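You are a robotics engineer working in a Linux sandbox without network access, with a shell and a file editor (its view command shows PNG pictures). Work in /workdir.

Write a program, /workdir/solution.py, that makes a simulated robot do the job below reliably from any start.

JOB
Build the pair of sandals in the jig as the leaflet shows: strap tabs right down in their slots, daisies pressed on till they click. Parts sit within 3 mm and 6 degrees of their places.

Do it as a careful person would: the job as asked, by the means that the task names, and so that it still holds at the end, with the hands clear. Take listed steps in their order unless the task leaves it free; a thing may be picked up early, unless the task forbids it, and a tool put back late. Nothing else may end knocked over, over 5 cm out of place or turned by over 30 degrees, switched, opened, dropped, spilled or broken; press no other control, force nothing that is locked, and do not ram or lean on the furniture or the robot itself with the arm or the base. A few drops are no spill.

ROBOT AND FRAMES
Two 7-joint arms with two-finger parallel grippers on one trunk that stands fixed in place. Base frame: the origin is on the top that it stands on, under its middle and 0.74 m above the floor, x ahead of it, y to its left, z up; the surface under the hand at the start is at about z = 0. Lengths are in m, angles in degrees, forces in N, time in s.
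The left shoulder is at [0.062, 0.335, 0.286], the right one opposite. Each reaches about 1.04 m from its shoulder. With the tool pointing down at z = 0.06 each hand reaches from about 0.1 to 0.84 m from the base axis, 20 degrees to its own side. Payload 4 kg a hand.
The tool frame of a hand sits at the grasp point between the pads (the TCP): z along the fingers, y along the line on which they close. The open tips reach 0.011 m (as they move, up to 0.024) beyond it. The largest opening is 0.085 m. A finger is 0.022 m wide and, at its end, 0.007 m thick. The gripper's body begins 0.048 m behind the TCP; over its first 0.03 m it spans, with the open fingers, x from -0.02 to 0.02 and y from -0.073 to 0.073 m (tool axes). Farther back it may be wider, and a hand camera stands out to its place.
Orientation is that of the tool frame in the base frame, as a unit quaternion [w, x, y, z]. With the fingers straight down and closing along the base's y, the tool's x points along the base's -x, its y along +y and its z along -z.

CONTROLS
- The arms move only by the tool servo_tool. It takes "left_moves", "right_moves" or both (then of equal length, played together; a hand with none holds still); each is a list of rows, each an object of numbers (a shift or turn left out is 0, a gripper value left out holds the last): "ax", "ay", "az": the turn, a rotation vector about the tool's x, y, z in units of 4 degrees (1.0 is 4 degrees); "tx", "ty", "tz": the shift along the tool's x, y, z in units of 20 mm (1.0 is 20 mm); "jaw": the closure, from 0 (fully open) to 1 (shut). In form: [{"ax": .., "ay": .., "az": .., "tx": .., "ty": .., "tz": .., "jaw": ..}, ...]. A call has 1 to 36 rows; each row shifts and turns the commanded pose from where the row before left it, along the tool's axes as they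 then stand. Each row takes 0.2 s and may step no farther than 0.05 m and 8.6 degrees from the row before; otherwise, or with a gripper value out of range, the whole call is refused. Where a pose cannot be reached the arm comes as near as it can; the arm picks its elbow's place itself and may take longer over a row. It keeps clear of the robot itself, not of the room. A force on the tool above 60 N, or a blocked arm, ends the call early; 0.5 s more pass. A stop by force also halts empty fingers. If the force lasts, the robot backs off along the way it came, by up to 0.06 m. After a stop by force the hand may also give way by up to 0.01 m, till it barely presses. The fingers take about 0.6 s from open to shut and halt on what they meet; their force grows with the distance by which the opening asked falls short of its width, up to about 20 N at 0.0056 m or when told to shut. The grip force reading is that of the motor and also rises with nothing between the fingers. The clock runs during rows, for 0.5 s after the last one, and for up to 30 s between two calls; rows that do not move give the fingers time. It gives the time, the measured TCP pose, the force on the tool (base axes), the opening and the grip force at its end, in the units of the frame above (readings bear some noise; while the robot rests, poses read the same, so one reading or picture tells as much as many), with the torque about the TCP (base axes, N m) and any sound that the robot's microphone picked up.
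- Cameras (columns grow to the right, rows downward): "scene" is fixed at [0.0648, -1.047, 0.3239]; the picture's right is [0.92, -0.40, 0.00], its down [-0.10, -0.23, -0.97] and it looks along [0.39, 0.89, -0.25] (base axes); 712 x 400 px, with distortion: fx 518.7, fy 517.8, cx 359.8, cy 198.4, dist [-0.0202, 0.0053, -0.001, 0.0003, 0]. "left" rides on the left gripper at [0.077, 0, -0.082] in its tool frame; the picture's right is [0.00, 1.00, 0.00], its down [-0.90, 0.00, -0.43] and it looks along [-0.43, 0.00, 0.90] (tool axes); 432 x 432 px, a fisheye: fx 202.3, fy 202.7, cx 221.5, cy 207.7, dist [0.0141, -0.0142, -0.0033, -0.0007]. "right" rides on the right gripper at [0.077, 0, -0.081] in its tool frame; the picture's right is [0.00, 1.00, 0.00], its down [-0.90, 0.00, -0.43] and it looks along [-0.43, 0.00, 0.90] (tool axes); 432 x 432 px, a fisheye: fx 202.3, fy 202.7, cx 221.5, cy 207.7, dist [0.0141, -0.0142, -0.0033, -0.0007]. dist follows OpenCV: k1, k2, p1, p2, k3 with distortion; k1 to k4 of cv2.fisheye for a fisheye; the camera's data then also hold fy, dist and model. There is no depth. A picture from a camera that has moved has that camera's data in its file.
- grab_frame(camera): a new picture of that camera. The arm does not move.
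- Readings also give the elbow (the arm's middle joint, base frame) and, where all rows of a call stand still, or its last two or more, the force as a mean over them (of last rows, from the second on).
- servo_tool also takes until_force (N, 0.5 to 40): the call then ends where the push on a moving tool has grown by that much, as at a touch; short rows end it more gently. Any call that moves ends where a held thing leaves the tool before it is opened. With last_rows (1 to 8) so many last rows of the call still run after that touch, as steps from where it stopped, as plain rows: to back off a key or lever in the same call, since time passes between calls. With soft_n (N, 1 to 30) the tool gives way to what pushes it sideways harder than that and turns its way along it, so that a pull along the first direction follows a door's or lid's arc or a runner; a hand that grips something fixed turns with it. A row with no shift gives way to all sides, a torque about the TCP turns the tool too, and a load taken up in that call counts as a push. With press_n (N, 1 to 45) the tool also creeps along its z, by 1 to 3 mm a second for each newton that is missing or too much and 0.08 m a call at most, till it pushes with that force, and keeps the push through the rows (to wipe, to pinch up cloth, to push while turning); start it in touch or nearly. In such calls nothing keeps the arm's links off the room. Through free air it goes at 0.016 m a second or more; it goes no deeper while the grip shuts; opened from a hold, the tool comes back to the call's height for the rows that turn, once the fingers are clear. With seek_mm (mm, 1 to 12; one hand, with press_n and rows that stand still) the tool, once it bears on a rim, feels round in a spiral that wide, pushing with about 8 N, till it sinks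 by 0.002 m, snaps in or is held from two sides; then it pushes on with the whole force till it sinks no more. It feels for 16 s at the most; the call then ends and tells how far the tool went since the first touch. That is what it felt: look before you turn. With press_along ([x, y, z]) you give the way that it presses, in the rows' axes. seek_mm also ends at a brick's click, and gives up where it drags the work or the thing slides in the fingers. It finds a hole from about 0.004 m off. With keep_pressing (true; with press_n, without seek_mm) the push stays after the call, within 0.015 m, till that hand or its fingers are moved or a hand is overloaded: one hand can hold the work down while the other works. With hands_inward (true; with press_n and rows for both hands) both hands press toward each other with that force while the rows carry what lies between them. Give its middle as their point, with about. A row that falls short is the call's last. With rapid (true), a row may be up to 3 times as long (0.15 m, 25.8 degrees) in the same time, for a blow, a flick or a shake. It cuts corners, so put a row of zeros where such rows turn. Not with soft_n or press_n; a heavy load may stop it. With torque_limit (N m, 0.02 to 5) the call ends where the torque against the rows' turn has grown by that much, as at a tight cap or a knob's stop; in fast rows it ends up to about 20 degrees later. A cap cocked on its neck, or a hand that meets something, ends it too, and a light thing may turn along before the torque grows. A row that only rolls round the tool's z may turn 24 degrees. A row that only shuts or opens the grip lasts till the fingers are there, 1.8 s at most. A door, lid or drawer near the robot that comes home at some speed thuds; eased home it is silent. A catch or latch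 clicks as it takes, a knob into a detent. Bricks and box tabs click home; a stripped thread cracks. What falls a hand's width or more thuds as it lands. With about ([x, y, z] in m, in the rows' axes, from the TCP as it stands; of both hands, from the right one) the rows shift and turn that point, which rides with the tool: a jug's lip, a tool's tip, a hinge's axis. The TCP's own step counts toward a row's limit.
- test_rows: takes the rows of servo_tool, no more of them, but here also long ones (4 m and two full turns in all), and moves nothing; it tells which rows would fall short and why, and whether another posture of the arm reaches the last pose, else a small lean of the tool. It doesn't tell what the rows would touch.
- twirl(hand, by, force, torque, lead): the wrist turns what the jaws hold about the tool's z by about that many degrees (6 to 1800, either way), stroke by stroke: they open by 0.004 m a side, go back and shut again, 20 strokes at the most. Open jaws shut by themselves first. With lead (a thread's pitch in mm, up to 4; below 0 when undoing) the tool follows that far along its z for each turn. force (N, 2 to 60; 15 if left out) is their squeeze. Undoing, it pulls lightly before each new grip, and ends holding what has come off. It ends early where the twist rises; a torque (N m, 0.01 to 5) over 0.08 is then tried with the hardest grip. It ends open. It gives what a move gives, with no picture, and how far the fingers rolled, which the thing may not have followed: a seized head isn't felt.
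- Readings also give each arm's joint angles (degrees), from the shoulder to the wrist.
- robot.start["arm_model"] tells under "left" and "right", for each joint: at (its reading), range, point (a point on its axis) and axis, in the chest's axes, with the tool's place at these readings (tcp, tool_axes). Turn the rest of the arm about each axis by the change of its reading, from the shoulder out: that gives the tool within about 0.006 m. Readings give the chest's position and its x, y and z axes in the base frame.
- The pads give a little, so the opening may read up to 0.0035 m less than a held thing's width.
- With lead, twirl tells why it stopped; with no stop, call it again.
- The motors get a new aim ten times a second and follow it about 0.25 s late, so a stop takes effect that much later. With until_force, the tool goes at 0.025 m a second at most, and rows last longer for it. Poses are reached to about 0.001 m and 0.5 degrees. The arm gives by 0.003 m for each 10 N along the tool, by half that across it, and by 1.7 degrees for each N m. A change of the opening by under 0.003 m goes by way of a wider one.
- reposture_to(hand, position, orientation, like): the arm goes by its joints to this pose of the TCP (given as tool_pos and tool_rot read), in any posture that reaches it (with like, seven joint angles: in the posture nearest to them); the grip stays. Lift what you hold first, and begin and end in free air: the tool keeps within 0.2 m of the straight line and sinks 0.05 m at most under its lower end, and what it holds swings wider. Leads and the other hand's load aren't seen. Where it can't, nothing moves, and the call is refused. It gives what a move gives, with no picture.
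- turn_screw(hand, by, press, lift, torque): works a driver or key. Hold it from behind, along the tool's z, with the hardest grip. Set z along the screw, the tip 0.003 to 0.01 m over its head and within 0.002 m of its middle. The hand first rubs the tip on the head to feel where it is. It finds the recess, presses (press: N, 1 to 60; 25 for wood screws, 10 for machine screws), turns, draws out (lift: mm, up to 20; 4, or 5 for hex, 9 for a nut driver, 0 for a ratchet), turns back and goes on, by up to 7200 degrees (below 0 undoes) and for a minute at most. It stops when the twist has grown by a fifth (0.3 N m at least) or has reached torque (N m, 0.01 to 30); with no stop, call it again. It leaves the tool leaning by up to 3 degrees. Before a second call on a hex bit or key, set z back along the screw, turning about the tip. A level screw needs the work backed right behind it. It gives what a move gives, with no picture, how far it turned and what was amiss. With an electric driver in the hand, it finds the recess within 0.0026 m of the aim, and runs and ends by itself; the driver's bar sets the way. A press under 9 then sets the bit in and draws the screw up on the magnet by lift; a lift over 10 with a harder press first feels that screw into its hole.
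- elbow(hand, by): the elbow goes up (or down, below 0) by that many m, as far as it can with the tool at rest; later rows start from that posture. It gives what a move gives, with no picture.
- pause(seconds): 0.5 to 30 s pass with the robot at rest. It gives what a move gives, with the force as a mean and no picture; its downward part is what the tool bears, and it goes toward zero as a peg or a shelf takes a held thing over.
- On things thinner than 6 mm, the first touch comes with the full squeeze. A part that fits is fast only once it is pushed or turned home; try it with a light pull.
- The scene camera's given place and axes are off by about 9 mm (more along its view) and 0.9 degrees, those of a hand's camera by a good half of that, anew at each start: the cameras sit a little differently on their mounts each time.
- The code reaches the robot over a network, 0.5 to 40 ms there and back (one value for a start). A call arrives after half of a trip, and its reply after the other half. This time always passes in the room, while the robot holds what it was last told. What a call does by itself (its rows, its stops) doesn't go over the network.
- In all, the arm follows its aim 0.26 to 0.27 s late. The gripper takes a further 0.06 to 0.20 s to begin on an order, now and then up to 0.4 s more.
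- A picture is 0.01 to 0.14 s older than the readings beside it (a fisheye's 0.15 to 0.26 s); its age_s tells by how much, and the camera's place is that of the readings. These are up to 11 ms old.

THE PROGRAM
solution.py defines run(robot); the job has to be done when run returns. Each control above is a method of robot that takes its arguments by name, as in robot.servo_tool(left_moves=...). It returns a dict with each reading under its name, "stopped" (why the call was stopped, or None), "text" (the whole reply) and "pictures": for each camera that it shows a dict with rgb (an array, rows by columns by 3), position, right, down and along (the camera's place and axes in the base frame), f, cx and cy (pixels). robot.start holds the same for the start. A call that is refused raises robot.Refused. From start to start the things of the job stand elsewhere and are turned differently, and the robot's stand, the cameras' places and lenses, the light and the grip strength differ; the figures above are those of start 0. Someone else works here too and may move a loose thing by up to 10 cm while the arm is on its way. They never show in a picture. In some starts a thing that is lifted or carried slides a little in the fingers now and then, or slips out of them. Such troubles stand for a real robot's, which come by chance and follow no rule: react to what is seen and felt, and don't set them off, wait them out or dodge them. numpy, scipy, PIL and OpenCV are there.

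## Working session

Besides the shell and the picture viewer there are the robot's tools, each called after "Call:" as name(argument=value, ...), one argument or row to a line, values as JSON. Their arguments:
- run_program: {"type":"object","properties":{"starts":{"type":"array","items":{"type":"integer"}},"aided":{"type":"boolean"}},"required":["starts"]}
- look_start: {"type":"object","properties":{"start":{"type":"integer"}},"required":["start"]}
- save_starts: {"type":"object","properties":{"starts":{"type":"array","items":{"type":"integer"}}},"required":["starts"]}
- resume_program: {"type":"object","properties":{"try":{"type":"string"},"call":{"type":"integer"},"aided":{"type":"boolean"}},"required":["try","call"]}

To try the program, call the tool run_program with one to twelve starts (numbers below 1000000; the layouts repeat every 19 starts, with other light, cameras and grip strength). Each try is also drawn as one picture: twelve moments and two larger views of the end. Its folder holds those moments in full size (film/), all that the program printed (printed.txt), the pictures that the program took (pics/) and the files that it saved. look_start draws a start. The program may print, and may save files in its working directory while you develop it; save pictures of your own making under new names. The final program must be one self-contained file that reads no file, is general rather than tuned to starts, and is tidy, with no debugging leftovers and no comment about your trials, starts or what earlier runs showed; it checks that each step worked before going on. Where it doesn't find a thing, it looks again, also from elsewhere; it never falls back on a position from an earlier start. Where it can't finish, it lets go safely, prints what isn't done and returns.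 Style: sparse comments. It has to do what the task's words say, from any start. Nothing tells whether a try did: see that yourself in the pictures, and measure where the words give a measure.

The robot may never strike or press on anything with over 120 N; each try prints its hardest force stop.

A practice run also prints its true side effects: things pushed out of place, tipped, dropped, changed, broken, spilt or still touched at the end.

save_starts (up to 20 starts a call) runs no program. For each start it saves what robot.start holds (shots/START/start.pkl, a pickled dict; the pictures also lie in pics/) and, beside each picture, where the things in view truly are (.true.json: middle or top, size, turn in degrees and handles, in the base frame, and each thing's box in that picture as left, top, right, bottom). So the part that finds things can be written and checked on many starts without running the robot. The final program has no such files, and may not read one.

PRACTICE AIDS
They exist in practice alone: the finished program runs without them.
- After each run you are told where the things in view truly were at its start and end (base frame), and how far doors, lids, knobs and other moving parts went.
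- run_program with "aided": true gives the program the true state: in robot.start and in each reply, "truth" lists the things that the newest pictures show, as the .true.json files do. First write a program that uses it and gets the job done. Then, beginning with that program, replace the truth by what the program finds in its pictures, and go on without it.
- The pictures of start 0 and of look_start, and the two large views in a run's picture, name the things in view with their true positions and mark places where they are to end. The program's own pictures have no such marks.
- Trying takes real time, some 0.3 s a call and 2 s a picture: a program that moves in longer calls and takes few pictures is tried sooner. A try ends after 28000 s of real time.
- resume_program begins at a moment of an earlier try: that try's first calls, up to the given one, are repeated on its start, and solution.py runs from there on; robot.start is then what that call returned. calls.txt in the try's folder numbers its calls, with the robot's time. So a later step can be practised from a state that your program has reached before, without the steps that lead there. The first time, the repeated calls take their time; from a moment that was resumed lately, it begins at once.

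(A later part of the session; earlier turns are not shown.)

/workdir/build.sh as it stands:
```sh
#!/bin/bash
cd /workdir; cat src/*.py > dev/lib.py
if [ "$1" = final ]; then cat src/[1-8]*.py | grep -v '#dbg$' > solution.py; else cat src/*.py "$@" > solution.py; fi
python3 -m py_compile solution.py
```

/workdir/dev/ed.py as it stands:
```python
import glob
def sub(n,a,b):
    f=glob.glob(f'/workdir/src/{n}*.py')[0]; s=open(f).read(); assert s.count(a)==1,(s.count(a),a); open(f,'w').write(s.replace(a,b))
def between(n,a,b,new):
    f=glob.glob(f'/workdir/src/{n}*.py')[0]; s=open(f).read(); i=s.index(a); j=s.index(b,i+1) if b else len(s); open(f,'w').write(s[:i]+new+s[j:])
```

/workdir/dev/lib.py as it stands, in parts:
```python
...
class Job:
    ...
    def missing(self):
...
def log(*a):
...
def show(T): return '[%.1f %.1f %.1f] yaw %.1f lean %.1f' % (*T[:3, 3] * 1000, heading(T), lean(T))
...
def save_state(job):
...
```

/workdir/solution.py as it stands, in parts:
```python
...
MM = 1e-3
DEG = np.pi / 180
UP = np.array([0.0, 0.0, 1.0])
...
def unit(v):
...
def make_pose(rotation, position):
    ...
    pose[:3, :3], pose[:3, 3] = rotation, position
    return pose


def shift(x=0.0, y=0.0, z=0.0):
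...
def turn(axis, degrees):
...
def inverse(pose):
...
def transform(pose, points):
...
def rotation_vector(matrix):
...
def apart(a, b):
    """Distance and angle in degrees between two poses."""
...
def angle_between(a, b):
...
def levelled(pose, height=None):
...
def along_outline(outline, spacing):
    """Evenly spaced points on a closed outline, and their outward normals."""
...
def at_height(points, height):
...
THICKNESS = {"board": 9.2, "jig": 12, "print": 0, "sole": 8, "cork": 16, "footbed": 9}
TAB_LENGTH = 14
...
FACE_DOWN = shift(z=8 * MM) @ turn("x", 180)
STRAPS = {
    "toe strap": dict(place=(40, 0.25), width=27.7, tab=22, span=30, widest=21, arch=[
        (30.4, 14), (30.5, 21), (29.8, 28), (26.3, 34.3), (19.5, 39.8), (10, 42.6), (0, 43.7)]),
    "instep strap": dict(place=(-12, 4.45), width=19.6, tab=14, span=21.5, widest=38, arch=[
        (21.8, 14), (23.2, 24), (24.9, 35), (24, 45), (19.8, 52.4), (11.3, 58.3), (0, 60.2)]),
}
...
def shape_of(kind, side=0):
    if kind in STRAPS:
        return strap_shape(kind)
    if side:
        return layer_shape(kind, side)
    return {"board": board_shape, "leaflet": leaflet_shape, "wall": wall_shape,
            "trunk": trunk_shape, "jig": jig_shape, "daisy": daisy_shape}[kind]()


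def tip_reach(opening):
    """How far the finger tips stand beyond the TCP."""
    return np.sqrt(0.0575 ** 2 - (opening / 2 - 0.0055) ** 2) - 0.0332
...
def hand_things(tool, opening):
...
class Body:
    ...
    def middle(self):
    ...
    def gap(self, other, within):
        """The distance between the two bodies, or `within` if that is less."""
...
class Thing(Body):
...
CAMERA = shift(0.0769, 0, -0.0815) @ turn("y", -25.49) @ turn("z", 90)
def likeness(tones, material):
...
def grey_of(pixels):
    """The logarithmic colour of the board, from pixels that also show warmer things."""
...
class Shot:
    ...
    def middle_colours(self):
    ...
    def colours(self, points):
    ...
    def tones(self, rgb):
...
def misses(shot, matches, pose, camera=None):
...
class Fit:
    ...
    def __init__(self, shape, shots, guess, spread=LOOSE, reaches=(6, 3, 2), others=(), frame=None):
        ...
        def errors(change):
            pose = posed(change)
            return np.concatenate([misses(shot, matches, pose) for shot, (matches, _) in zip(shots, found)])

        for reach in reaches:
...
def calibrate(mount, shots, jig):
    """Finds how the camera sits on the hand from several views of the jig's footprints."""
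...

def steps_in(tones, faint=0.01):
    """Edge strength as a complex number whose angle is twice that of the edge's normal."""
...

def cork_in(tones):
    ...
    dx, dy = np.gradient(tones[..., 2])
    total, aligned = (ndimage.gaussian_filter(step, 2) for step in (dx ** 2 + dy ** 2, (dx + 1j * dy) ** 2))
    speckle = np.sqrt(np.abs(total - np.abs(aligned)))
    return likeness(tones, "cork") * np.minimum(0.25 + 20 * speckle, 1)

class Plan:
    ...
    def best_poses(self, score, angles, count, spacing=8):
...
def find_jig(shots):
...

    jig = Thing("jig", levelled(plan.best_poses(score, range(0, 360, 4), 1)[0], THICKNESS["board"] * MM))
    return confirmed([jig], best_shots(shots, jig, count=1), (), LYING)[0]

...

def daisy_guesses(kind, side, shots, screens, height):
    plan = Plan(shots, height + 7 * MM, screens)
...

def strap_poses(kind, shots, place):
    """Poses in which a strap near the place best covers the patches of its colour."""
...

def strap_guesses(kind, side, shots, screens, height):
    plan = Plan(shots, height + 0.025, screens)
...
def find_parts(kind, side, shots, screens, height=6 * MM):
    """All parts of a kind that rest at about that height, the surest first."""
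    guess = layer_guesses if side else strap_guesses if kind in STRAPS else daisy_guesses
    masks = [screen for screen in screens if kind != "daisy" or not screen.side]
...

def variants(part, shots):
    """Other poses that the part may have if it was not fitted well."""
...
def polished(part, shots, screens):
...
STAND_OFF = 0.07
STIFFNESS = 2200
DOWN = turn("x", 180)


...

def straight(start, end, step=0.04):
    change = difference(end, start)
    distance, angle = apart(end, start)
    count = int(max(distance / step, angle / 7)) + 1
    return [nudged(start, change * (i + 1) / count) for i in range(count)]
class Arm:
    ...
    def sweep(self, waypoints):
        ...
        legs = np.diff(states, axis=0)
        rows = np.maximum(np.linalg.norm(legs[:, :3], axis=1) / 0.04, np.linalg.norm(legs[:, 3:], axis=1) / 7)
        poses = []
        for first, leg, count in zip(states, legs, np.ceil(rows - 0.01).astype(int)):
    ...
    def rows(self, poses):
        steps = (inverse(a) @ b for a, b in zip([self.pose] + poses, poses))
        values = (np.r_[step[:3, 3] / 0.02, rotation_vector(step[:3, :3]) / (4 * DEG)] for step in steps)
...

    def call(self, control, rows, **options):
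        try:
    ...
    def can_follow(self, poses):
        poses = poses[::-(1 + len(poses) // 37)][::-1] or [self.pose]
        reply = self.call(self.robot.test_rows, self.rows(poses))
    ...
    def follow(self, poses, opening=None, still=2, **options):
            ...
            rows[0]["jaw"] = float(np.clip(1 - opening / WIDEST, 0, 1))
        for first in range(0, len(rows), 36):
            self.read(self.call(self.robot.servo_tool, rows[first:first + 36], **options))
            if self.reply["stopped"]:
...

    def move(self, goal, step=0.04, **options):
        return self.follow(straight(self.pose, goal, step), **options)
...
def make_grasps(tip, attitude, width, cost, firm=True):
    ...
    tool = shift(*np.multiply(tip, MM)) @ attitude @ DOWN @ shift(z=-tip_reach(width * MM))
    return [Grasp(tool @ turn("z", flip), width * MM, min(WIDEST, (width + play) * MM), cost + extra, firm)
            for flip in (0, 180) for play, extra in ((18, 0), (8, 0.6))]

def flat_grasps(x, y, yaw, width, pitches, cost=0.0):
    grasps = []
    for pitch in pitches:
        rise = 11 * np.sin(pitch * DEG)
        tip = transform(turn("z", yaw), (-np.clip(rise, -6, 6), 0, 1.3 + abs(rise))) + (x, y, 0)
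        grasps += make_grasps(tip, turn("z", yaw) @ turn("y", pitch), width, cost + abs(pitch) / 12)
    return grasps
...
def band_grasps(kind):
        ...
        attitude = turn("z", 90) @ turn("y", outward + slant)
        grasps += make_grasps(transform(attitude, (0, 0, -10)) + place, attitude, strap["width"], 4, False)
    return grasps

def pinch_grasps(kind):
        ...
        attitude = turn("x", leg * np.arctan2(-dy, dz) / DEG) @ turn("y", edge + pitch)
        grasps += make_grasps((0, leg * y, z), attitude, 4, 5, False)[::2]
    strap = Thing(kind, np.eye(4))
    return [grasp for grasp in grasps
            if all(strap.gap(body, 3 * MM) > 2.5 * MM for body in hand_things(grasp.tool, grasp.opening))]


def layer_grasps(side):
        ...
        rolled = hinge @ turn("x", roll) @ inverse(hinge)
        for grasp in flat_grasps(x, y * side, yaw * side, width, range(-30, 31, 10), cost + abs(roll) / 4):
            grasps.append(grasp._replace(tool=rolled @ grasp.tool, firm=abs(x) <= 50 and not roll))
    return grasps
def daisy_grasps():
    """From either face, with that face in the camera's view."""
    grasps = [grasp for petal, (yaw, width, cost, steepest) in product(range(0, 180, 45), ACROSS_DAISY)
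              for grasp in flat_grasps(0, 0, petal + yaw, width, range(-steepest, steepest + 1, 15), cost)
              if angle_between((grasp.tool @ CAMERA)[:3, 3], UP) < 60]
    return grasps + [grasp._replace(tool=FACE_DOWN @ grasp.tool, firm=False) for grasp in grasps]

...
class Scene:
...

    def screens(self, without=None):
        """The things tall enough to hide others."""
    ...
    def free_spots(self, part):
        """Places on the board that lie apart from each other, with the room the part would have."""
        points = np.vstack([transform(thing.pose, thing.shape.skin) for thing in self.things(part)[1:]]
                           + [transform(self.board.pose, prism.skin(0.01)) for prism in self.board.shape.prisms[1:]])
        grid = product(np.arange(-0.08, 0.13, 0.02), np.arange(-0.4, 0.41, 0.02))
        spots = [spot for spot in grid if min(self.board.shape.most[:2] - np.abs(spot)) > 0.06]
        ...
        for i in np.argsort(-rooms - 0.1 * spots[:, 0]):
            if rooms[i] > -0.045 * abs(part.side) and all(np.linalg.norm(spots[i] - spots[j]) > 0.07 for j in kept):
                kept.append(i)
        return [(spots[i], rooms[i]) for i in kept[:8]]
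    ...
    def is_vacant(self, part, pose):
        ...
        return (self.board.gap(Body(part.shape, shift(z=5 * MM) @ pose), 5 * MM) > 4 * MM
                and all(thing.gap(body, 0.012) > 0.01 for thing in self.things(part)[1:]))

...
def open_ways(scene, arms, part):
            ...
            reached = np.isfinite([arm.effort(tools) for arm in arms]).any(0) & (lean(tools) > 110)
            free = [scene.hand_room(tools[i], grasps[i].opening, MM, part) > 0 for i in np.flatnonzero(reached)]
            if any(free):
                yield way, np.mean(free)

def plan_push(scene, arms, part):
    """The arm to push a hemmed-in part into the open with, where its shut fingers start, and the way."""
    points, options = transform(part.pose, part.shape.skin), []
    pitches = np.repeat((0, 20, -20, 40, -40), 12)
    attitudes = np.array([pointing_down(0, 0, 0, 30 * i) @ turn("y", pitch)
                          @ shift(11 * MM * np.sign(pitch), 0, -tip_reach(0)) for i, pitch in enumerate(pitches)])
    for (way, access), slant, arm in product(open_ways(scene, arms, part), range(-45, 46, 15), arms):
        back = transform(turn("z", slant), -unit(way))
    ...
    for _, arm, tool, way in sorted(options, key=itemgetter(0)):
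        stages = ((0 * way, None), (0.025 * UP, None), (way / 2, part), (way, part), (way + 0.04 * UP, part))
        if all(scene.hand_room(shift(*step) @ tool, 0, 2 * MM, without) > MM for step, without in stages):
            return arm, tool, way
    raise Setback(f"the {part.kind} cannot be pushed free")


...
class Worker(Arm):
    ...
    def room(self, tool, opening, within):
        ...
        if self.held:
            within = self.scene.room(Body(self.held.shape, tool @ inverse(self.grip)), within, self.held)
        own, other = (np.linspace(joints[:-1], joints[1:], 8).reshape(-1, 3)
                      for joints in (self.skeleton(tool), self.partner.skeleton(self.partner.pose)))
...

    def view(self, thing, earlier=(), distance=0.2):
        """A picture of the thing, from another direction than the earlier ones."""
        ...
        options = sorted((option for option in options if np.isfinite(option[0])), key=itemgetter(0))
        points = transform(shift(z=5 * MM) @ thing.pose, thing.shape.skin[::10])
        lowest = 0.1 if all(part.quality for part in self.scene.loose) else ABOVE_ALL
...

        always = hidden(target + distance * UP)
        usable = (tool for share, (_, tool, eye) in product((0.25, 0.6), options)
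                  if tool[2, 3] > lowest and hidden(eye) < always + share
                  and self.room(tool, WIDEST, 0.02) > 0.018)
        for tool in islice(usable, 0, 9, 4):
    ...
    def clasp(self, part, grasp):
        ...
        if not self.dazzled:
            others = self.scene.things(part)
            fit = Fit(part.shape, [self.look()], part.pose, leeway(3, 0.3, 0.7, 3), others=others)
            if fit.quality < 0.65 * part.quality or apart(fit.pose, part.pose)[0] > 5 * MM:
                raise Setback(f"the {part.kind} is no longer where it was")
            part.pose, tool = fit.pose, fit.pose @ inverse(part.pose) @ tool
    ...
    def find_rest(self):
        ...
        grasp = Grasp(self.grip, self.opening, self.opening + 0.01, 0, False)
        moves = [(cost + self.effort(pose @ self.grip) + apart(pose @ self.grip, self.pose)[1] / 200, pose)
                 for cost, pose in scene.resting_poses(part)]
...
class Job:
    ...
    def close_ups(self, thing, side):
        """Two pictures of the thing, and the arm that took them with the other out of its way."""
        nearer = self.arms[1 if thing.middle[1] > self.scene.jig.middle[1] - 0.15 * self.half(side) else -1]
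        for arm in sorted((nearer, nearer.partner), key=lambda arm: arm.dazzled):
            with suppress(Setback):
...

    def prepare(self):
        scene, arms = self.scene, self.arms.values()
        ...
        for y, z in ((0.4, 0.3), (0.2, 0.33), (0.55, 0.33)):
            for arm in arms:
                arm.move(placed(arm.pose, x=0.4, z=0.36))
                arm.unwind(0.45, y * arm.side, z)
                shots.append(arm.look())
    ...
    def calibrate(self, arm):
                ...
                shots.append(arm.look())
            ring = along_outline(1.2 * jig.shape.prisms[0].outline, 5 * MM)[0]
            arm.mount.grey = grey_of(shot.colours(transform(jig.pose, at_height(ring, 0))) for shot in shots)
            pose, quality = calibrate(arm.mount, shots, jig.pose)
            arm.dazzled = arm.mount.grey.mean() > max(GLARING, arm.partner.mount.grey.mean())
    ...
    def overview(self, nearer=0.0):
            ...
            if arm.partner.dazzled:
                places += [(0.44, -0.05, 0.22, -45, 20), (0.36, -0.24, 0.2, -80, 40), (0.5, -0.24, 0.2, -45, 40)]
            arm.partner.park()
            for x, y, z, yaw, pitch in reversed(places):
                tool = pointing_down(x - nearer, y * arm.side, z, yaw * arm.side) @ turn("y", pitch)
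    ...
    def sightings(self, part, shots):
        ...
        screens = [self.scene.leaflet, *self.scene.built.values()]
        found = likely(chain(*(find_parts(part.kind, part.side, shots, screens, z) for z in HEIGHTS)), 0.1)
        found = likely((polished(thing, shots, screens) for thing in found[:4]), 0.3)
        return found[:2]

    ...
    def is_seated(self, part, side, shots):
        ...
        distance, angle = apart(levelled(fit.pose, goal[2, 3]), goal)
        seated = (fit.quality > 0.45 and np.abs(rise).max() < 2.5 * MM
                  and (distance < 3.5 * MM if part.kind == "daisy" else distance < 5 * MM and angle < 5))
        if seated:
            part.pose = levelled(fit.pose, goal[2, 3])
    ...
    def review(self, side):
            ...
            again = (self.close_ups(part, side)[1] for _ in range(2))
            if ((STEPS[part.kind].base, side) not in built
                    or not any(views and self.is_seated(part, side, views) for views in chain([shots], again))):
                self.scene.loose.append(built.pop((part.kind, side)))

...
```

```bash
cd /workdir && cp -r src /tmp/src_before_tidy && python3 - <<'E'
import sys; sys.path.insert(0,'dev')
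from ed import *
sub('20','''            return np.concatenate([misses(shot, matches, pose) for shot, (matches, _) in zip(shots, found)])
''','''            return np.hstack([misses(shot, matches, pose) for shot, (matches, _) in zip(shots, found)])
''')
sub('30','''    total, aligned = (ndimage.gaussian_filter(step, 2) for step in (dx ** 2 + dy ** 2, (dx + 1j * dy) ** 2))
    speckle = np.sqrt(np.abs(total - np.abs(aligned)))
''','''    total = ndimage.gaussian_filter(dx ** 2 + dy ** 2, 2)
    aligned = np.abs(ndimage.gaussian_filter((dx + 1j * dy) ** 2, 2))
    speckle = np.sqrt(np.abs(total - aligned))
''')
sub('30','''    jig = Thing("jig", levelled(plan.best_poses(score, range(0, 360, 4), 1)[0], THICKNESS["board"] * MM))
''','''    place = plan.best_poses(score, range(0, 360, 4), 1)[0]
    jig = Thing("jig", levelled(place, THICKNESS["board"] * MM))
''')
sub('30','def daisy_guesses(kind, side, shots, screens, height):','def daisy_guesses(shots, screens, height):')
sub('30','def strap_guesses(kind, side, shots, screens, height):','def strap_guesses(kind, shots, screens, height):')
between('30','''    guess = layer_guesses if side else''','''def variants(part, shots):''','''    if kind in STRAPS:
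        guesses = strap_guesses(kind, shots, screens, height)
    elif kind == "daisy":
        guesses = daisy_guesses(shots, [screen for screen in screens if not screen.side], height)
    else:
        guesses = layer_guesses(kind, side, shots, screens, height)
    return confirmed([Thing(kind, pose, side) for pose in guesses], shots, screens)


''')
between('30','''def strap_poses(kind, shots, place):''','''def strap_guesses(''','''def colour_patch(kind, shot, place):
    """The strap's colour near the place, as points on a plane across the line of sight."""
    sight = place - shot.eye
    axes = np.linalg.svd(sight[None])[2][1:]
    own, glossy = (likeness(shot.tones(shot.rgb), name) > 0.4 for name in (kind, "strap"))
    rays = shot.rays(np.argwhere(ndimage.binary_closing(own, iterations=8) & glossy)[:, ::-1])
    points = rays @ axes.T * (sight @ sight) / np.maximum(rays @ sight, 1e-6)[:, None]
    points = points[np.linalg.norm(points, axis=1) < 0.06]
    return Patch(shot.eye, sight, axes, points[::1 + len(points) // 130])


def pull_to_patches(patches, middles, arms):
    """For each cloud of arms about its middle: a shift and turn toward the patches, and its misfit."""
    normal, pull, cost = np.diag([0.1] * 3 + [4e-5] * 3), 0, 0
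    for eye, sight, axes, points in patches:
        offsets = arms + middles[:, None] - eye
        drawn = offsets @ axes.T * ((sight @ sight) / (offsets @ sight))[..., None]
        gaps = (drawn ** 2).sum(2)[..., None] - 2 * drawn @ points.T + (points ** 2).sum(1)
        nearest = np.arange(len(arms))[:, None], gaps.argmin(1)
        miss = np.hstack([points[gaps.argmin(2)] - drawn, points - drawn[nearest]])
        levers = np.cross(np.hstack([arms, arms[nearest]])[:, :, None], axes)
        slope = np.concatenate([np.broadcast_to(axes, levers.shape), levers], 3)
        size = np.linalg.norm(miss, axis=2)
        weight = np.clip(size / (2 * MM) - 0.7, 0.02, 1) / (1 + (size / 0.012) ** 2) / size.shape[1]
        normal = normal + np.einsum("hpai,hpaj->hij", slope * weight[..., None, None], slope)
        pull = pull + np.einsum("hpai,hpa->hi", slope, miss * weight[..., None])
        cost = cost + np.clip(size, 2 * MM, 10 * MM).mean(1)
    return np.linalg.solve(normal, pull[..., None])[..., 0] * 1.3, cost


def strap_poses(kind, shots, place):
    """Poses in which a strap near the place best covers the patches of its colour."""
    patches = [colour_patch(kind, shot, place) for shot in shots]
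    patches = [patch for patch in patches if len(patch.points) > 20]
    if not patches:
        return []
    shape = shape_of(kind)
    whole = shape.skin[::len(shape.skin) // 120]
    tabs_hidden = np.maximum(whole, (-1, -1, TAB_LENGTH * MM))
    rests = [(tabs_hidden, "y", 0), (whole, "x", 90), (whole, "x", -90),
             *((whole, "y", tilt) for tilt in (0, 90, 180, 270))]
    points, turns = map(np.array, zip(*(
        (skin - shape.middle, (turn("z", yaw) @ turn(axis, tilt))[:3, :3])
        for skin, axis, tilt in rests for yaw in range(0, 180, 45))))
    middles = np.tile(place, (len(turns), 1))
    for _ in range(25):
        change, cost = pull_to_patches(patches, middles, points @ turns.transpose(0, 2, 1))
        middles = middles + change[:, :3]
        turns = Rotation.from_rotvec(change[:, 3:]).as_matrix() @ turns
    best = {*np.argsort(cost)[:3], *(4 * np.arange(len(rests)) + cost.reshape(-1, 4).argmin(1))}
    return [make_pose(turns[i], middles[i]) @ shift(*-shape.middle) for i in best]


''')
sub('30','''def steps_in(tones, faint=0.01):''','''Patch = namedtuple("Patch", "eye sight axes points")


def steps_in(tones, faint=0.01):''')
sub('40','''        rows = np.maximum(np.linalg.norm(legs[:, :3], axis=1) / 0.04, np.linalg.norm(legs[:, 3:], axis=1) / 7)
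''','''        rows = np.maximum(np.linalg.norm(legs[:, :3], axis=1) / ROW_LENGTH,
                          np.linalg.norm(legs[:, 3:], axis=1) / ROW_ANGLE)
''')
sub('40','''STIFFNESS = 2200
''','''STIFFNESS = 2200
ROW_LENGTH, ROW_ANGLE, MOST_ROWS = 0.04, 7, 36
''')
sub('40','def straight(start, end, step=0.04):','def straight(start, end, step):')
sub('40','angle / 7)) + 1','angle / ROW_ANGLE)) + 1')
sub('40','def move(self, goal, step=0.04, **options):','def move(self, goal, step=ROW_LENGTH, **options):')
sub('40','poses[::-(1 + len(poses) // 37)][::-1]','poses[::-(1 + len(poses) // MOST_ROWS)][::-1]')
sub('40','range(0, len(rows), 36)','range(0, len(rows), MOST_ROWS)')
sub('40','rows[first:first + 36]','rows[first:first + MOST_ROWS]')
between('40','''        steps = (inverse(a) @ b for a, b in zip([self.pose] + poses, poses))''','''    def call(self''','''        rows = []
        for a, b in zip([self.pose] + poses, poses):
            step = inverse(a) @ b
            values = np.r_[step[:3, 3] / 0.02, rotation_vector(step[:3, :3]) / (4 * DEG)]
            rows.append(dict(zip(("tx", "ty", "tz", "ax", "ay", "az"), values.tolist())))
        return rows

''')
between('50','''    return [Grasp(tool @ turn("z", flip), width * MM''','''def flat_grasps''','''    openings = [(min(WIDEST, (width + play) * MM), extra) for play, extra in ((18, 0), (8, 0.6))]
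    return [Grasp(tool @ turn("z", flip), width * MM, opening, cost + extra, firm)
            for flip in (0, 180) for opening, extra in openings]


''')
sub('50','''        grasps += make_grasps(transform(attitude, (0, 0, -10)) + place, attitude, strap["width"], 4, False)
''','''        tip = transform(attitude, (0, 0, -10)) + place
        grasps += make_grasps(tip, attitude, strap["width"], 4, firm=False)
''')
sub('50','attitude, 4, 5, False)[::2]','attitude, 4, 5, firm=False)[::2]')
sub('50','''    return [grasp for grasp in grasps
            if all(strap.gap(body, 3 * MM) > 2.5 * MM for body in hand_things(grasp.tool, grasp.opening))]
''','''    return [grasp for grasp in grasps if all(
        strap.gap(body, 3 * MM) > 2.5 * MM for body in hand_things(grasp.tool, grasp.opening))]
''')
sub('50','''        for grasp in flat_grasps(x, y * side, yaw * side, width, range(-30, 31, 10), cost + abs(roll) / 4):
''','''        pitches = range(-30, 31, 10)
        for grasp in flat_grasps(x, y * side, yaw * side, width, pitches, cost + abs(roll) / 4):
''')
between('50','''    grasps = [grasp for petal, (yaw''','''    return grasps + [grasp._replace(tool=FACE_DOWN''','''    grasps = []
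    for petal, (yaw, width, cost, steepest) in product(range(0, 180, 45), ACROSS_DAISY):
        grasps += flat_grasps(0, 0, petal + yaw, width, range(-steepest, steepest + 1, 15), cost)
    grasps = [grasp for grasp in grasps if angle_between((grasp.tool @ CAMERA)[:3, 3], UP) < 60]
''')
between('50','''        points = np.vstack([transform(thing.pose, thing.shape.skin) for thing in self.things(part)[1:]]''','''        grid = product(''','''        holders = [transform(self.board.pose, prism.skin(0.01)) for prism in self.board.shape.prisms[1:]]
        skins = [transform(thing.pose, thing.shape.skin) for thing in self.on_board(part)]
        points = np.vstack(skins + holders)
''')
sub('50','''for thing in self.things(part)[1:]))''','''for thing in self.on_board(part)))''')
sub('50','''    def screens(self, without=None):''','''    def on_board(self, without):
        return [thing for thing in self.things(without) if thing is not self.board]

    def screens(self, without):''')
sub('50','''            if rooms[i] > -0.045 * abs(part.side) and all(np.linalg.norm(spots[i] - spots[j]) > 0.07 for j in kept):
''','''            alone = all(np.linalg.norm(spots[i] - spots[j]) > 0.07 for j in kept)
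            if alone and rooms[i] > -0.045 * abs(part.side):
''')
sub('50','''            free = [scene.hand_room(tools[i], grasps[i].opening, MM, part) > 0 for i in np.flatnonzero(reached)]
''','''            free = [scene.hand_room(tools[i], grasps[i].opening, MM, part) > 0
                    for i in np.flatnonzero(reached)]
''')
sub('50','''"""The arm to push a hemmed-in part into the open with, where its shut fingers start, and the way."""''','''"""The arm to push a hemmed-in part free with, where its shut fingers start, and the way."""''')
between('50','''    attitudes = np.array([pointing_down(0, 0, 0, 30 * i)''','''    for (way, access), slant, arm in product(''','''    attitudes = np.array([turn("z", 30 * i) @ DOWN @ turn("y", pitch)
                          @ shift(11 * MM * np.sign(pitch), 0, -tip_reach(0))
                          for i, pitch in enumerate(pitches)])
''')
between('50','''        stages = ((0 * way, None), (0.025 * UP, None)''','''            return arm, tool, way''','''        stages = ((0 * way, None), (0.025 * UP, None),
                  (way / 2, part), (way, part), (way + 0.04 * UP, part))
        rooms = (scene.hand_room(shift(*step) @ tool, 0, 2 * MM, without) for step, without in stages)
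        if all(room > MM for room in rooms):
''')
sub('60','''            within = self.scene.room(Body(self.held.shape, tool @ inverse(self.grip)), within, self.held)
''','''            load = Body(self.held.shape, tool @ inverse(self.grip))
            within = self.scene.room(load, within, self.held)
''')
between('60','''    def view(self, thing, earlier=(), distance=0.2):''','''        points = transform(shift(z=5 * MM) @ thing.pose''','''    def viewpoints(self, target, earlier, distance):
        """Tool poses that look at the target, the best first."""
        options = []
        for twist, pitch, aside, farther in product(
                range(-120, 121, 30), (50, 25, 0, -15), (0, -0.4, 0.4), (0, 0.04, 0.1, 0.16)):
            attitude = (turn("z", self.bearing(target) + twist) @ DOWN @ turn("y", pitch))[:3, :3]
            ahead = unit(np.array([aside, 0, 1])) * (distance + farther)
            tool = make_pose(attitude, target - attitude @ transform(CAMERA, ahead))
            sight = (tool @ CAMERA)[:3, 3] - target
            way, angle = apart(tool, self.pose)
            sameness = sum(max(0, 42 - angle_between(sight, shot.eye - target)) for shot in earlier)
            cost = max(way / 0.4, angle / 70) + self.strain(tool) + farther / 0.03
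            options.append((cost + sameness / 5 + abs(angle_between(sight, UP) - 26) / 12, tool))
        return [tool for cost, tool in sorted(options, key=itemgetter(0)) if np.isfinite(cost)]

    def view(self, thing, earlier, distance):
        """A picture of the thing, from another direction than the earlier ones."""
        options = self.viewpoints(thing.middle, earlier, distance)
''')
between('60','''        always = hidden(target + distance * UP)''','''                  and self.room(tool, WIDEST, 0.02) > 0.018)''','''        always = hidden(thing.middle + distance * UP)
        usable = (tool for share, tool in product((0.25, 0.6), options)
                  if tool[2, 3] > lowest and hidden((tool @ CAMERA)[:3, 3]) < always + share
''')
between('60','''        moves = [(cost + self.effort(pose @ self.grip)''','''                return pose
        raise Setback(f"there is nowhere''','''        moves = []
        for cost, pose in scene.resting_poses(part):
            tool = pose @ self.grip
            moves.append((cost + self.effort(tool) + apart(tool, self.pose)[1] / 200, pose))
        for cost, pose in sorted(moves, key=itemgetter(0)):
            if (np.isfinite(cost) and scene.is_vacant(part, pose)
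                    and scene.tool_for(part, pose, grasp) is not None):
''')
sub('70','''        nearer = self.arms[1 if thing.middle[1] > self.scene.jig.middle[1] - 0.15 * self.half(side) else -1]
''','''        divide = self.scene.jig.middle[1] - 0.15 * self.half(side)
        nearer = self.arms[1 if thing.middle[1] > divide else -1]
''')
between('70','''    def prepare(self):''','''        for arm in arms:
            arm.partner.park()
            shots += self.calibrate(arm)''','''    def look_for_jig(self):
        arms = self.arms.values()
        shots = [arm.shot for arm in arms]
        for y, z in ((0.4, 0.3), (0.2, 0.33), (0.55, 0.33)):
            for arm in arms:
                arm.move(placed(arm.pose, x=0.4, z=0.36))
                arm.unwind(0.45, y * arm.side, z)
                shots.append(arm.look())
                own = [shot for shot in shots if shot.mount is arm.mount]
                arm.mount.grey = grey_of(shot.middle_colours() for shot in own)
            self.scene.jig = find_jig(shots)
            log("jig", show(self.scene.jig.pose), self.scene.jig.quality)  #dbg
            if self.scene.jig.quality > 0.4:
                return shots
        raise Setback("the jig is not to be found")

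    def prepare(self):
        scene, arms = self.scene, self.arms.values()
        shots = self.look_for_jig()
''')
sub('70','''            ring = along_outline(1.2 * jig.shape.prisms[0].outline, 5 * MM)[0]
            arm.mount.grey = grey_of(shot.colours(transform(jig.pose, at_height(ring, 0))) for shot in shots)
''','''            ring = at_height(along_outline(1.2 * jig.shape.prisms[0].outline, 5 * MM)[0], 0)
            arm.mount.grey = grey_of(shot.colours(transform(jig.pose, ring)) for shot in shots)
''')
sub('70','''                places += [(0.44, -0.05, 0.22, -45, 20), (0.36, -0.24, 0.2, -80, 40), (0.5, -0.24, 0.2, -45, 40)]
''','''                places += [(0.44, -0.05, 0.22, -45, 20), (0.36, -0.24, 0.2, -80, 40),
                           (0.5, -0.24, 0.2, -45, 40)]
''')
sub('70','''        others = self.scene.things(part)
        guesses = [Thing(part.kind, pose, part.side) for pose in (part.pose, self.nearest_goal(part, side))
                   if apart(pose, part.pose)[0] < 0.03]
''','''        others, goal = self.scene.things(part), self.nearest_goal(part, side)
        poses = [part.pose, goal] if apart(goal, part.pose)[0] < 0.03 else [part.pose]
        guesses = [Thing(part.kind, pose, part.side) for pose in poses]
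''')
sub('70','''        found = likely(chain(*(find_parts(part.kind, part.side, shots, screens, z) for z in HEIGHTS)), 0.1)
        found = likely((polished(thing, shots, screens) for thing in found[:4]), 0.3)
''','''        found = chain(*(find_parts(part.kind, part.side, shots, screens, z) for z in HEIGHTS))
        found = likely((polished(thing, shots, screens) for thing in likely(found, 0.1)[:4]), 0.3)
''')
sub('70','''        seated = (fit.quality > 0.45 and np.abs(rise).max() < 2.5 * MM
                  and (distance < 3.5 * MM if part.kind == "daisy" else distance < 5 * MM and angle < 5))
''','''        close = distance < 3.5 * MM if part.kind == "daisy" else distance < 5 * MM and angle < 5
        seated = close and fit.quality > 0.45 and np.abs(rise).max() < 2.5 * MM
''')
sub('70','''            if ((STEPS[part.kind].base, side) not in built
                    or not any(views and self.is_seated(part, side, views) for views in chain([shots], again))):
''','''            checks = (views and self.is_seated(part, side, views) for views in chain([shots], again))
            if (STEPS[part.kind].base, side) not in built or not any(checks):
''')
E
./build.sh final; python3 dev/lint.py; awk 'length>104 {print FNR": "$0}' solution.py; sed -n '/    def mount/,$p' solution.py
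```

```text
long mount 34
undefined refusal 1133
undefined setback 2076
undefined setback 2078
undefined trouble 2119
1343:         holders = [transform(self.board.pose, prism.skin(0.01)) for prism in self.board.shape.prisms[1:]]
    def mount(self, kind, side):
        part, failed, setbacks = self.pick_part(kind, side), [], 0
        for _ in range(20):
            tried = []
            try:
                arm, goals = self.locate(part, side), self.goals(kind, side)
                arm, grasp, target = plan_move(self.scene, [arm, arm.partner], part, goals, failed)
                tried = [(arm, grasp)]
                arm.take(part, grasp)
                if not any(target is goal for goal in goals):
                    arm.put_down(target)
                    if kind == "daisy" and 60 < lean(target) < 120:
                        arm.topple(part)
                    continue
                self.insert(arm, inverse(self.base(kind, side).pose) @ target, side)
                if not any(self.is_seated(part, side, arm.close_ups(part)) for _ in range(2)):
                    raise Setback(f"the {kind} does not sit in its place")
                self.scene.loose.remove(part)
                self.scene.built[kind, side] = part
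                return
            except Setback as setback:
                failed += tried
                setbacks += 1
                if setbacks == 10:
                    raise
                self.recover()
                if isinstance(setback, HemmedIn):
                    self.push_free(part, arm)
                if isinstance(setback, Disarray):
                    with suppress(Setback):
                        self.refind_jig(arm, side)
                    self.review(side)
                    if self.missing()[0] != (kind, side):
                        return
        raise Setback(f"the {kind} cannot be turned the right way")

    def review(self, side):
        """Looks a sandal over and counts what is out of place as loose again."""
        built = self.scene.built
        parts = [built[kind, side] for kind in STEPS if (kind, side) in built]
        exposed = [part for part in parts if part.kind not in THICKNESS] or parts[-1:]
        shots = exposed and self.close_ups(exposed[0], side)[1]
        for part in exposed:
            again = (self.close_ups(part, side)[1] for _ in range(2))
            checks = (views and self.is_seated(part, side, views) for views in chain([shots], again))
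            if (STEPS[part.kind].base, side) not in built or not any(checks):
                self.scene.loose.append(built.pop((part.kind, side)))

    def build(self):
        for _ in range(4 * len(STEPS)):
            kind, side = self.missing()[0]
            self.mount(kind, side)
            for side in () if self.missing() else SIDES.values():
                self.square_daisy(side)
                self.review(side)
            if not self.missing():
                return
        raise Setback("parts keep coming loose")


def run(robot):
    job = Job(robot)
    try:
        job.prepare()
        job.build()
        print("Both sandals are built.")
    except (Setback, robot.Refused) as trouble:
        names = {side: name for name, side in SIDES.items()}
        undone = ", ".join(f"{names[side]} {kind}" for kind, side in job.missing())
        print(f"Stopped: {trouble}. Not done: {undone}.")
    for arm in job.arms.values():
        with suppress(Setback, robot.Refused):
            arm.recover()
            arm.park()
```

```bash
cd /workdir && python3 - <<'E'
import sys; sys.path.insert(0,'dev')
from ed import *
sub('50','''[transform(self.board.pose, prism.skin(0.01)) for prism in self.board.shape.prisms[1:]]
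        skins = [transform(thing.pose, thing.shape.skin) for thing in self.on_board(part)]
        points = np.vstack(skins + holders)
''','''np.vstack([prism.skin(0.01) for prism in self.board.shape.prisms[1:]])
        skins = [transform(thing.pose, thing.shape.skin) for thing in self.on_board(part)]
        points = np.vstack([*skins, transform(self.board.pose, holders)])
''')
sub('70','def mount(self, kind, side):','def install(self, kind, side):')
sub('70','''            kind, side = self.missing()[0]
            log("=====", kind, side); save_state(self)  #dbg
            self.mount(kind, side)
''','''            log("=====", *self.missing()[0]); save_state(self)  #dbg
            self.install(*self.missing()[0])
''')
sub('70','except (Setback, robot.Refused) as trouble:','except Exception as trouble:\n        import traceback; log("STOPPED", traceback.format_exc())  #dbg')
sub('70','with suppress(Setback, robot.Refused):','with suppress(Setback):')
E
./build.sh && python3 dev/surv.py strap,daisy 028_start161
```

```text
28161 L9 toe +0 q0.77 d=-1,-0,-1 lean 8/9 | toe +0 q0.63 d=1,-1,-1 lean 0/0 | inst+0 q0.71 d=1,2,-3 lean 90/90 | inst+0 q0.66 d=0,-1,6 lean 90/90 | dais+0 q0.88 d=1,1,-2 lean 3/0 | dais+0 q0.62 d=0,1,-0 lean 31/39 28s
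```

Call:
run_program(
  starts=[165,166,167,168,169,170,157],
)

```text
start 165: the program ran to its end; ended at 819 s after 580 calls; force stops 0; side effects: none; picture: runs/030_start165/film.png
truly, at the start (base frame, m): sandal jig middle [0.294, -0.149, 0.019], turned -1.0 degrees; left rubber sole middle [0.344, 0.129, 0.023], turned -90.0 degrees; left cork platform middle [0.344, 0.024, 0.017], turned -90.0 degrees; left footbed middle [0.347, 0.315, 0.012], turned 7.0 degrees; toe strap middle [0.518, 0.151, 0.03], turned 12.0 degrees; instep strap middle [0.509, 0.06, 0.042], turned -90.0 degrees; right rubber sole middle [0.344, -0.344, 0.023], turned -90.0 degrees; right cork platform middle [0.255, -0.567, 0.017], turned 81.0 degrees; right footbed middle [0.344, -0.449, 0.014], turned -90.0 degrees; toe strap middle [0.509, -0.38, 0.037], turned -90.0 degrees; instep strap middle [0.475, -0.57, 0.04], turned 87.0 degrees; daisy middle [0.623, 0.147, 0.005], turned -63.0 degrees; daisy middle [0.575, -0.471, 0.005], turned 18.0 degrees; sandal leaflet middle [0.647, -0.186, 0.133], turned -91.0 degrees; sandal board middle [0.374, -0.16, 0.013], turned -90.0 degrees
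truly, at the end (base frame, m): sandal jig middle [0.294, -0.149, 0.019], turned -1.0 degrees; left rubber sole middle [0.24, -0.146, 0.035], turned -1.0 degrees; left cork platform middle [0.239, -0.146, 0.037], turned -1.0 degrees; left footbed middle [0.24, -0.145, 0.05], turned -1.0 degrees; toe strap middle [0.24, -0.105, 0.066], turned -1.0 degrees; instep strap middle [0.235, -0.157, 0.071], turned 179.0 degrees; right rubber sole middle [0.349, -0.147, 0.035], turned -1.0 degrees; right cork platform middle [0.348, -0.148, 0.037], turned -1.0 degrees; right footbed middle [0.348, -0.148, 0.05], turned -1.0 degrees; toe strap middle [0.349, -0.108, 0.066], turned -1.0 degrees; instep strap middle [0.353, -0.16, 0.071], turned 180.0 degrees; daisy middle [0.24, -0.105, 0.092], turned -92.0 degrees; daisy middle [0.349, -0.108, 0.092], turned 134.0 degrees; sandal board middle [0.374, -0.16, 0.013], turned -90.0 degrees; sandal leaflet middle [0.647, -0.186, 0.133], turned -91.0 degrees
Both sandals are built.

start 166: the program ran to its end; ended at 744 s after 519 calls; force stops 0; side effects: none; picture: runs/030_start166/film.png
truly, at the start (base frame, m): sandal jig middle [0.336, -0.16, 0.019], turned -90.0 degrees; left rubber sole middle [0.344, 0.129, 0.023], turned -90.0 degrees; left cork platform middle [0.344, 0.024, 0.017], turned -90.0 degrees; left footbed middle [0.39, 0.325, 0.011], turned 140.0 degrees; toe strap middle [0.573, 0.129, 0.026], turned -140.0 degrees; instep strap middle [0.473, 0.046, 0.04], turned 67.0 degrees; right rubber sole middle [0.344, -0.344, 0.023], turned -90.0 degrees; right cork platform middle [0.289, -0.629, 0.016], turned -2.0 degrees; right footbed middle [0.344, -0.449, 0.014], turned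 -90.0 degrees; toe strap middle [0.509, -0.38, 0.037], turned -90.0 degrees; instep strap middle [0.602, -0.477, 0.031], turned -170.0 degrees; daisy middle [0.671, 0.178, 0.005], turned 114.0 degrees; daisy middle [0.598, -0.415, 0.005], turned -41.0 degrees; sandal leaflet middle [0.644, -0.16, 0.133], turned -90.0 degrees; sandal board middle [0.374, -0.16, 0.013], turned -90.0 degrees
truly, at the end (base frame, m): sandal jig middle [0.336, -0.16, 0.019], turned -90.0 degrees; left rubber sole middle [0.34, -0.105, 0.035], turned -90.0 degrees; left cork platform middle [0.34, -0.105, 0.037], turned -90.0 degrees; left footbed middle [0.34, -0.106, 0.05], turned -90.0 degrees; toe strap middle [0.38, -0.105, 0.066], turned 90.0 degrees; instep strap middle [0.328, -0.101, 0.071], turned 90.0 degrees; right rubber sole middle [0.34, -0.216, 0.035], turned -90.0 degrees; right cork platform middle [0.34, -0.216, 0.037], turned -90.0 degrees; right footbed middle [0.34, -0.216, 0.05], turned -90.0 degrees; toe strap middle [0.38, -0.217, 0.066], turned -89.0 degrees; instep strap middle [0.328, -0.221, 0.071], turned -90.0 degrees; daisy middle [0.38, -0.105, 0.092], turned 180.0 degrees; daisy middle [0.38, -0.217, 0.092], turned 90.0 degrees; sandal board middle [0.374, -0.16, 0.013], turned -90.0 degrees; sandal leaflet middle [0.644, -0.16, 0.133], turned -90.0 degrees
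Both sandals are built.

start 167: the program ran to its end; ended at 687 s after 428 calls; force stops 0; side effects: none; picture: runs/030_start167/film.png
truly, at the start (base frame, m): sandal jig middle [0.336, -0.01, 0.019], turned -90.0 degrees; left rubber sole middle [0.344, 0.279, 0.023], turned -90.0 degrees; left cork platform middle [0.344, 0.174, 0.017], turned -90.0 degrees; left footbed middle [0.376, 0.48, 0.011], turned 22.0 degrees; toe strap middle [0.509, 0.33, 0.037], turned -90.0 degrees; instep strap middle [0.58, 0.238, 0.031], turned 18.0 degrees; right rubber sole middle [0.344, -0.194, 0.023], turned -90.0 degrees; right cork platform middle [0.322, -0.476, 0.016], turned 150.0 degrees; right footbed middle [0.344, -0.299, 0.014], turned -90.0 degrees; toe strap middle [0.571, -0.276, 0.026], turned -51.0 degrees; instep strap middle [0.476, -0.433, 0.019], turned -8.0 degrees; daisy middle [0.514, 0.02, 0.014], turned 35.0 degrees; daisy middle [0.486, -0.093, 0.014], turned -146.0 degrees; sandal leaflet middle [0.644, -0.01, 0.133], turned -90.0 degrees; sandal board middle [0.374, -0.01, 0.013], turned -90.0 degrees
truly, at the end (base frame, m): sandal jig middle [0.336, -0.01, 0.019], turned -90.0 degrees; left rubber sole middle [0.339, 0.046, 0.035], turned -90.0 degrees; left cork platform middle [0.338, 0.047, 0.037], turned -90.0 degrees; left footbed middle [0.338, 0.047, 0.05], turned -90.0 degrees; toe strap middle [0.378, 0.048, 0.066], turned -90.0 degrees; instep strap middle [0.58, 0.238, 0.031], turned 18.0 degrees; right rubber sole middle [0.34, -0.065, 0.035], turned -89.0 degrees; right cork platform middle [0.34, -0.065, 0.037], turned -89.0 degrees; right footbed middle [0.34, -0.065, 0.05], turned -89.0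 degrees; toe strap middle [0.706, -0.217, 0.016], turned -65.0 degrees; instep strap middle [0.476, -0.433, 0.019], turned -8.0 degrees; daisy middle [0.514, 0.02, 0.014], turned 35.0 degrees; daisy middle [0.486, -0.093, 0.014], turned -146.0 degrees
Stopped: the hands cannot get at the toe strap. Not done: right toe strap, left instep strap, right instep strap, left daisy, right daisy.

start 168: the program ran to its end; ended at 735 s after 529 calls; force stops 0; side effects: none; picture: runs/030_start168/film.png
truly, at the start (base frame, m): sandal jig middle [0.336, -0.16, 0.019], turned -90.0 degrees; left rubber sole middle [0.344, 0.129, 0.023], turned -90.0 degrees; left cork platform middle [0.344, 0.024, 0.017], turned -90.0 degrees; left footbed middle [0.32, 0.277, 0.014], turned -81.0 degrees; toe strap middle [0.53, 0.245, 0.03], turned -5.0 degrees; instep strap middle [0.568, 0.111, 0.031], turned 5.0 degrees; right rubber sole middle [0.344, -0.344, 0.023], turned -90.0 degrees; right cork platform middle [0.404, -0.631, 0.015], turned -179.0 degrees; right footbed middle [0.344, -0.449, 0.014], turned -90.0 degrees; toe strap middle [0.509, -0.38, 0.037], turned -90.0 degrees; instep strap middle [0.58, -0.55, 0.031], turned -179.0 degrees; daisy middle [0.617, 0.169, 0.005], turned 20.0 degrees; daisy middle [0.61, -0.414, 0.005], turned 142.0 degrees; sandal board middle [0.374, -0.16, 0.013], turned -90.0 degrees; sandal leaflet middle [0.644, -0.16, 0.133], turned -90.0 degrees
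truly, at the end (base frame, m): sandal jig middle [0.336, -0.16, 0.019], turned -90.0 degrees; left rubber sole middle [0.34, -0.104, 0.035], turned -90.0 degrees; left cork platform middle [0.339, -0.103, 0.037], turned -90.0 degrees; left footbed middle [0.339, -0.103, 0.05], turned -90.0 degrees; toe strap middle [0.379, -0.102, 0.066], turned 90.0 degrees; instep strap middle [0.327, -0.098, 0.071], turned 90.0 degrees; right rubber sole middle [0.34, -0.216, 0.035], turned -90.0 degrees; right cork platform middle [0.34, -0.216, 0.037], turned -90.0 degrees; right footbed middle [0.34, -0.216, 0.05], turned -90.0 degrees; toe strap middle [0.381, -0.216, 0.066], turned -90.0 degrees; instep strap middle [0.329, -0.221, 0.071], turned -90.0 degrees; daisy middle [0.379, -0.102, 0.092], turned -46.0 degrees; daisy middle [0.381, -0.216, 0.092], turned -90.0 degrees; sandal board middle [0.374, -0.16, 0.013], turned -90.0 degrees; sandal leaflet middle [0.644, -0.16, 0.133], turned -90.0 degrees
Both sandals are built.

start 169: the program ran to its end; ended at 736 s after 509 calls; force stops 0; side effects: none; picture: runs/030_start169/film.png
truly, at the start (base frame, m): sandal jig middle [0.286, -0.11, 0.019], turned -90.0 degrees; left rubber sole middle [0.294, 0.179, 0.023], turned -90.0 degrees; left cork platform middle [0.223, 0.066, 0.017], turned 95.0 degrees; left footbed middle [0.271, 0.311, 0.014], turned 77.0 degrees; toe strap middle [0.465, 0.343, 0.03], turned 31.0 degrees; instep strap middle [0.524, 0.192, 0.031], turned 29.0 degrees; right rubber sole middle [0.294, -0.294, 0.023], turned -90.0 degrees; right cork platform middle [0.301, -0.588, 0.014], turned 61.0 degrees; right footbed middle [0.308, -0.402, 0.014], turned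 -86.0 degrees; toe strap middle [0.459, -0.33, 0.037], turned -90.0 degrees; instep strap middle [0.549, -0.412, 0.031], turned -43.0 degrees; daisy middle [0.649, 0.198, 0.005], turned 14.0 degrees; daisy middle [0.457, -0.148, 0.014], turned 4.0 degrees; sandal leaflet middle [0.601, -0.066, 0.133], turned -89.0 degrees; sandal board middle [0.324, -0.11, 0.013], turned -90.0 degrees
truly, at the end (base frame, m): sandal jig middle [0.286, -0.11, 0.019], turned -90.0 degrees; left rubber sole middle [0.289, -0.055, 0.035], turned -90.0 degrees; left cork platform middle [0.289, -0.055, 0.037], turned -90.0 degrees; left footbed middle [0.289, -0.055, 0.05], turned -90.0 degrees; toe strap middle [0.329, -0.054, 0.066], turned 91.0 degrees; instep strap middle [0.276, -0.05, 0.071], turned -89.0 degrees; right rubber sole middle [0.289, -0.165, 0.035], turned -90.0 degrees; right cork platform middle [0.289, -0.165, 0.037], turned -90.0 degrees; right footbed middle [0.289, -0.165, 0.05], turned -90.0 degrees; toe strap middle [0.328, -0.166, 0.066], turned -90.0 degrees; instep strap middle [0.277, -0.169, 0.071], turned -90.0 degrees; daisy middle [0.329, -0.054, 0.092], turned -45.0 degrees; daisy middle [0.328, -0.166, 0.092], turned -45.0 degrees
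Both sandals are built.

start 170: the program ran to its end; ended at 781 s after 544 calls; force stops 0; side effects: none; picture: runs/030_start170/film.png
truly, at the start (base frame, m): sandal jig middle [0.336, -0.01, 0.019], turned -90.0 degrees; left rubber sole middle [0.344, 0.279, 0.023], turned -90.0 degrees; left cork platform middle [0.359, 0.171, 0.017], turned -88.0 degrees; left footbed middle [0.335, 0.453, 0.012], turned 52.0 degrees; toe strap middle [0.478, 0.431, 0.03], turned 68.0 degrees; instep strap middle [0.581, 0.233, 0.031], turned 25.0 degrees; right rubber sole middle [0.344, -0.194, 0.023], turned -90.0 degrees; right cork platform middle [0.315, -0.453, 0.017], turned -87.0 degrees; right footbed middle [0.304, -0.321, 0.014], turned -68.0 degrees; toe strap middle [0.509, -0.23, 0.037], turned -90.0 degrees; instep strap middle [0.646, -0.366, 0.031], turned 151.0 degrees; daisy middle [0.499, 0.078, 0.014], turned -51.0 degrees; daisy middle [0.505, -0.44, 0.014], turned 78.0 degrees; sandal leaflet middle [0.644, -0.01, 0.133], turned -90.0 degrees; sandal board middle [0.374, -0.01, 0.013], turned -90.0 degrees
truly, at the end (base frame, m): sandal jig middle [0.336, -0.01, 0.019], turned -90.0 degrees; left rubber sole middle [0.34, 0.044, 0.035], turned -90.0 degrees; left cork platform middle [0.34, 0.044, 0.037], turned -90.0 degrees; left footbed middle [0.34, 0.044, 0.05], turned -90.0 degrees; toe strap middle [0.38, 0.045, 0.066], turned 90.0 degrees; instep strap middle [0.328, 0.049, 0.071], turned 90.0 degrees; right rubber sole middle [0.339, -0.066, 0.035], turned -90.0 degrees; right cork platform middle [0.339, -0.067, 0.037], turned -90.0 degrees; right footbed middle [0.338, -0.067, 0.05], turned -90.0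 degrees; toe strap middle [0.378, -0.067, 0.066], turned -90.0 degrees; instep strap middle [0.327, -0.072, 0.071], turned 90.0 degrees; daisy middle [0.38, 0.045, 0.092], turned 0.0 degrees; daisy middle [0.378, -0.067, 0.092], turned 135.0 degrees; cube heel middle [0.441, 0.39, -0.18], turned -98.0 degrees
Both sandals are built.

start 157: the program ran to its end; ended at 744 s after 528 calls; force stops 0; side effects: none; picture: runs/030_start157/film.png
truly, at the start (base frame, m): sandal jig middle [0.336, -0.16, 0.019], turned -90.0 degrees; left rubber sole middle [0.243, 0.135, 0.023], turned 97.0 degrees; left cork platform middle [0.344, 0.024, 0.017], turned -90.0 degrees; left footbed middle [0.448, 0.297, 0.012], turned 105.0 degrees; toe strap middle [0.55, 0.148, 0.03], turned 48.0 degrees; instep strap middle [0.455, 0.101, 0.04], turned -30.0 degrees; right rubber sole middle [0.344, -0.344, 0.023], turned -90.0 degrees; right cork platform middle [0.28, -0.626, 0.015], turned 107.0 degrees; right footbed middle [0.344, -0.449, 0.014], turned -90.0 degrees; toe strap middle [0.501, -0.427, 0.035], turned -14.0 degrees; instep strap middle [0.42, -0.537, 0.04], turned -116.0 degrees; daisy middle [0.425, 0.179, 0.014], turned 138.0 degrees; daisy middle [0.51, -0.189, 0.014], turned -151.0 degrees; sandal leaflet middle [0.644, -0.16, 0.133], turned -90.0 degrees; sandal board middle [0.374, -0.16, 0.013], turned -90.0 degrees
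truly, at the end (base frame, m): sandal jig middle [0.336, -0.16, 0.019], turned -90.0 degrees; left rubber sole middle [0.34, -0.105, 0.035], turned -90.0 degrees; left cork platform middle [0.34, -0.105, 0.037], turned -90.0 degrees; left footbed middle [0.34, -0.105, 0.05], turned -90.0 degrees; toe strap middle [0.381, -0.104, 0.066], turned 90.0 degrees; instep strap middle [0.328, -0.1, 0.071], turned 90.0 degrees; right rubber sole middle [0.34, -0.216, 0.035], turned -89.0 degrees; right cork platform middle [0.34, -0.216, 0.037], turned -89.0 degrees; right footbed middle [0.34, -0.216, 0.05], turned -89.0 degrees; toe strap middle [0.38, -0.216, 0.066], turned -89.0 degrees; instep strap middle [0.328, -0.22, 0.071], turned -90.0 degrees; daisy middle [0.381, -0.104, 0.092], turned 90.0 degrees; daisy middle [0.38, -0.216, 0.092], turned 90.0 degrees; sandal board middle [0.374, -0.16, 0.013], turned -90.0 degrees; sandal leaflet middle [0.644, -0.16, 0.133], turned -90.0 degrees
Both sandals are built.
```

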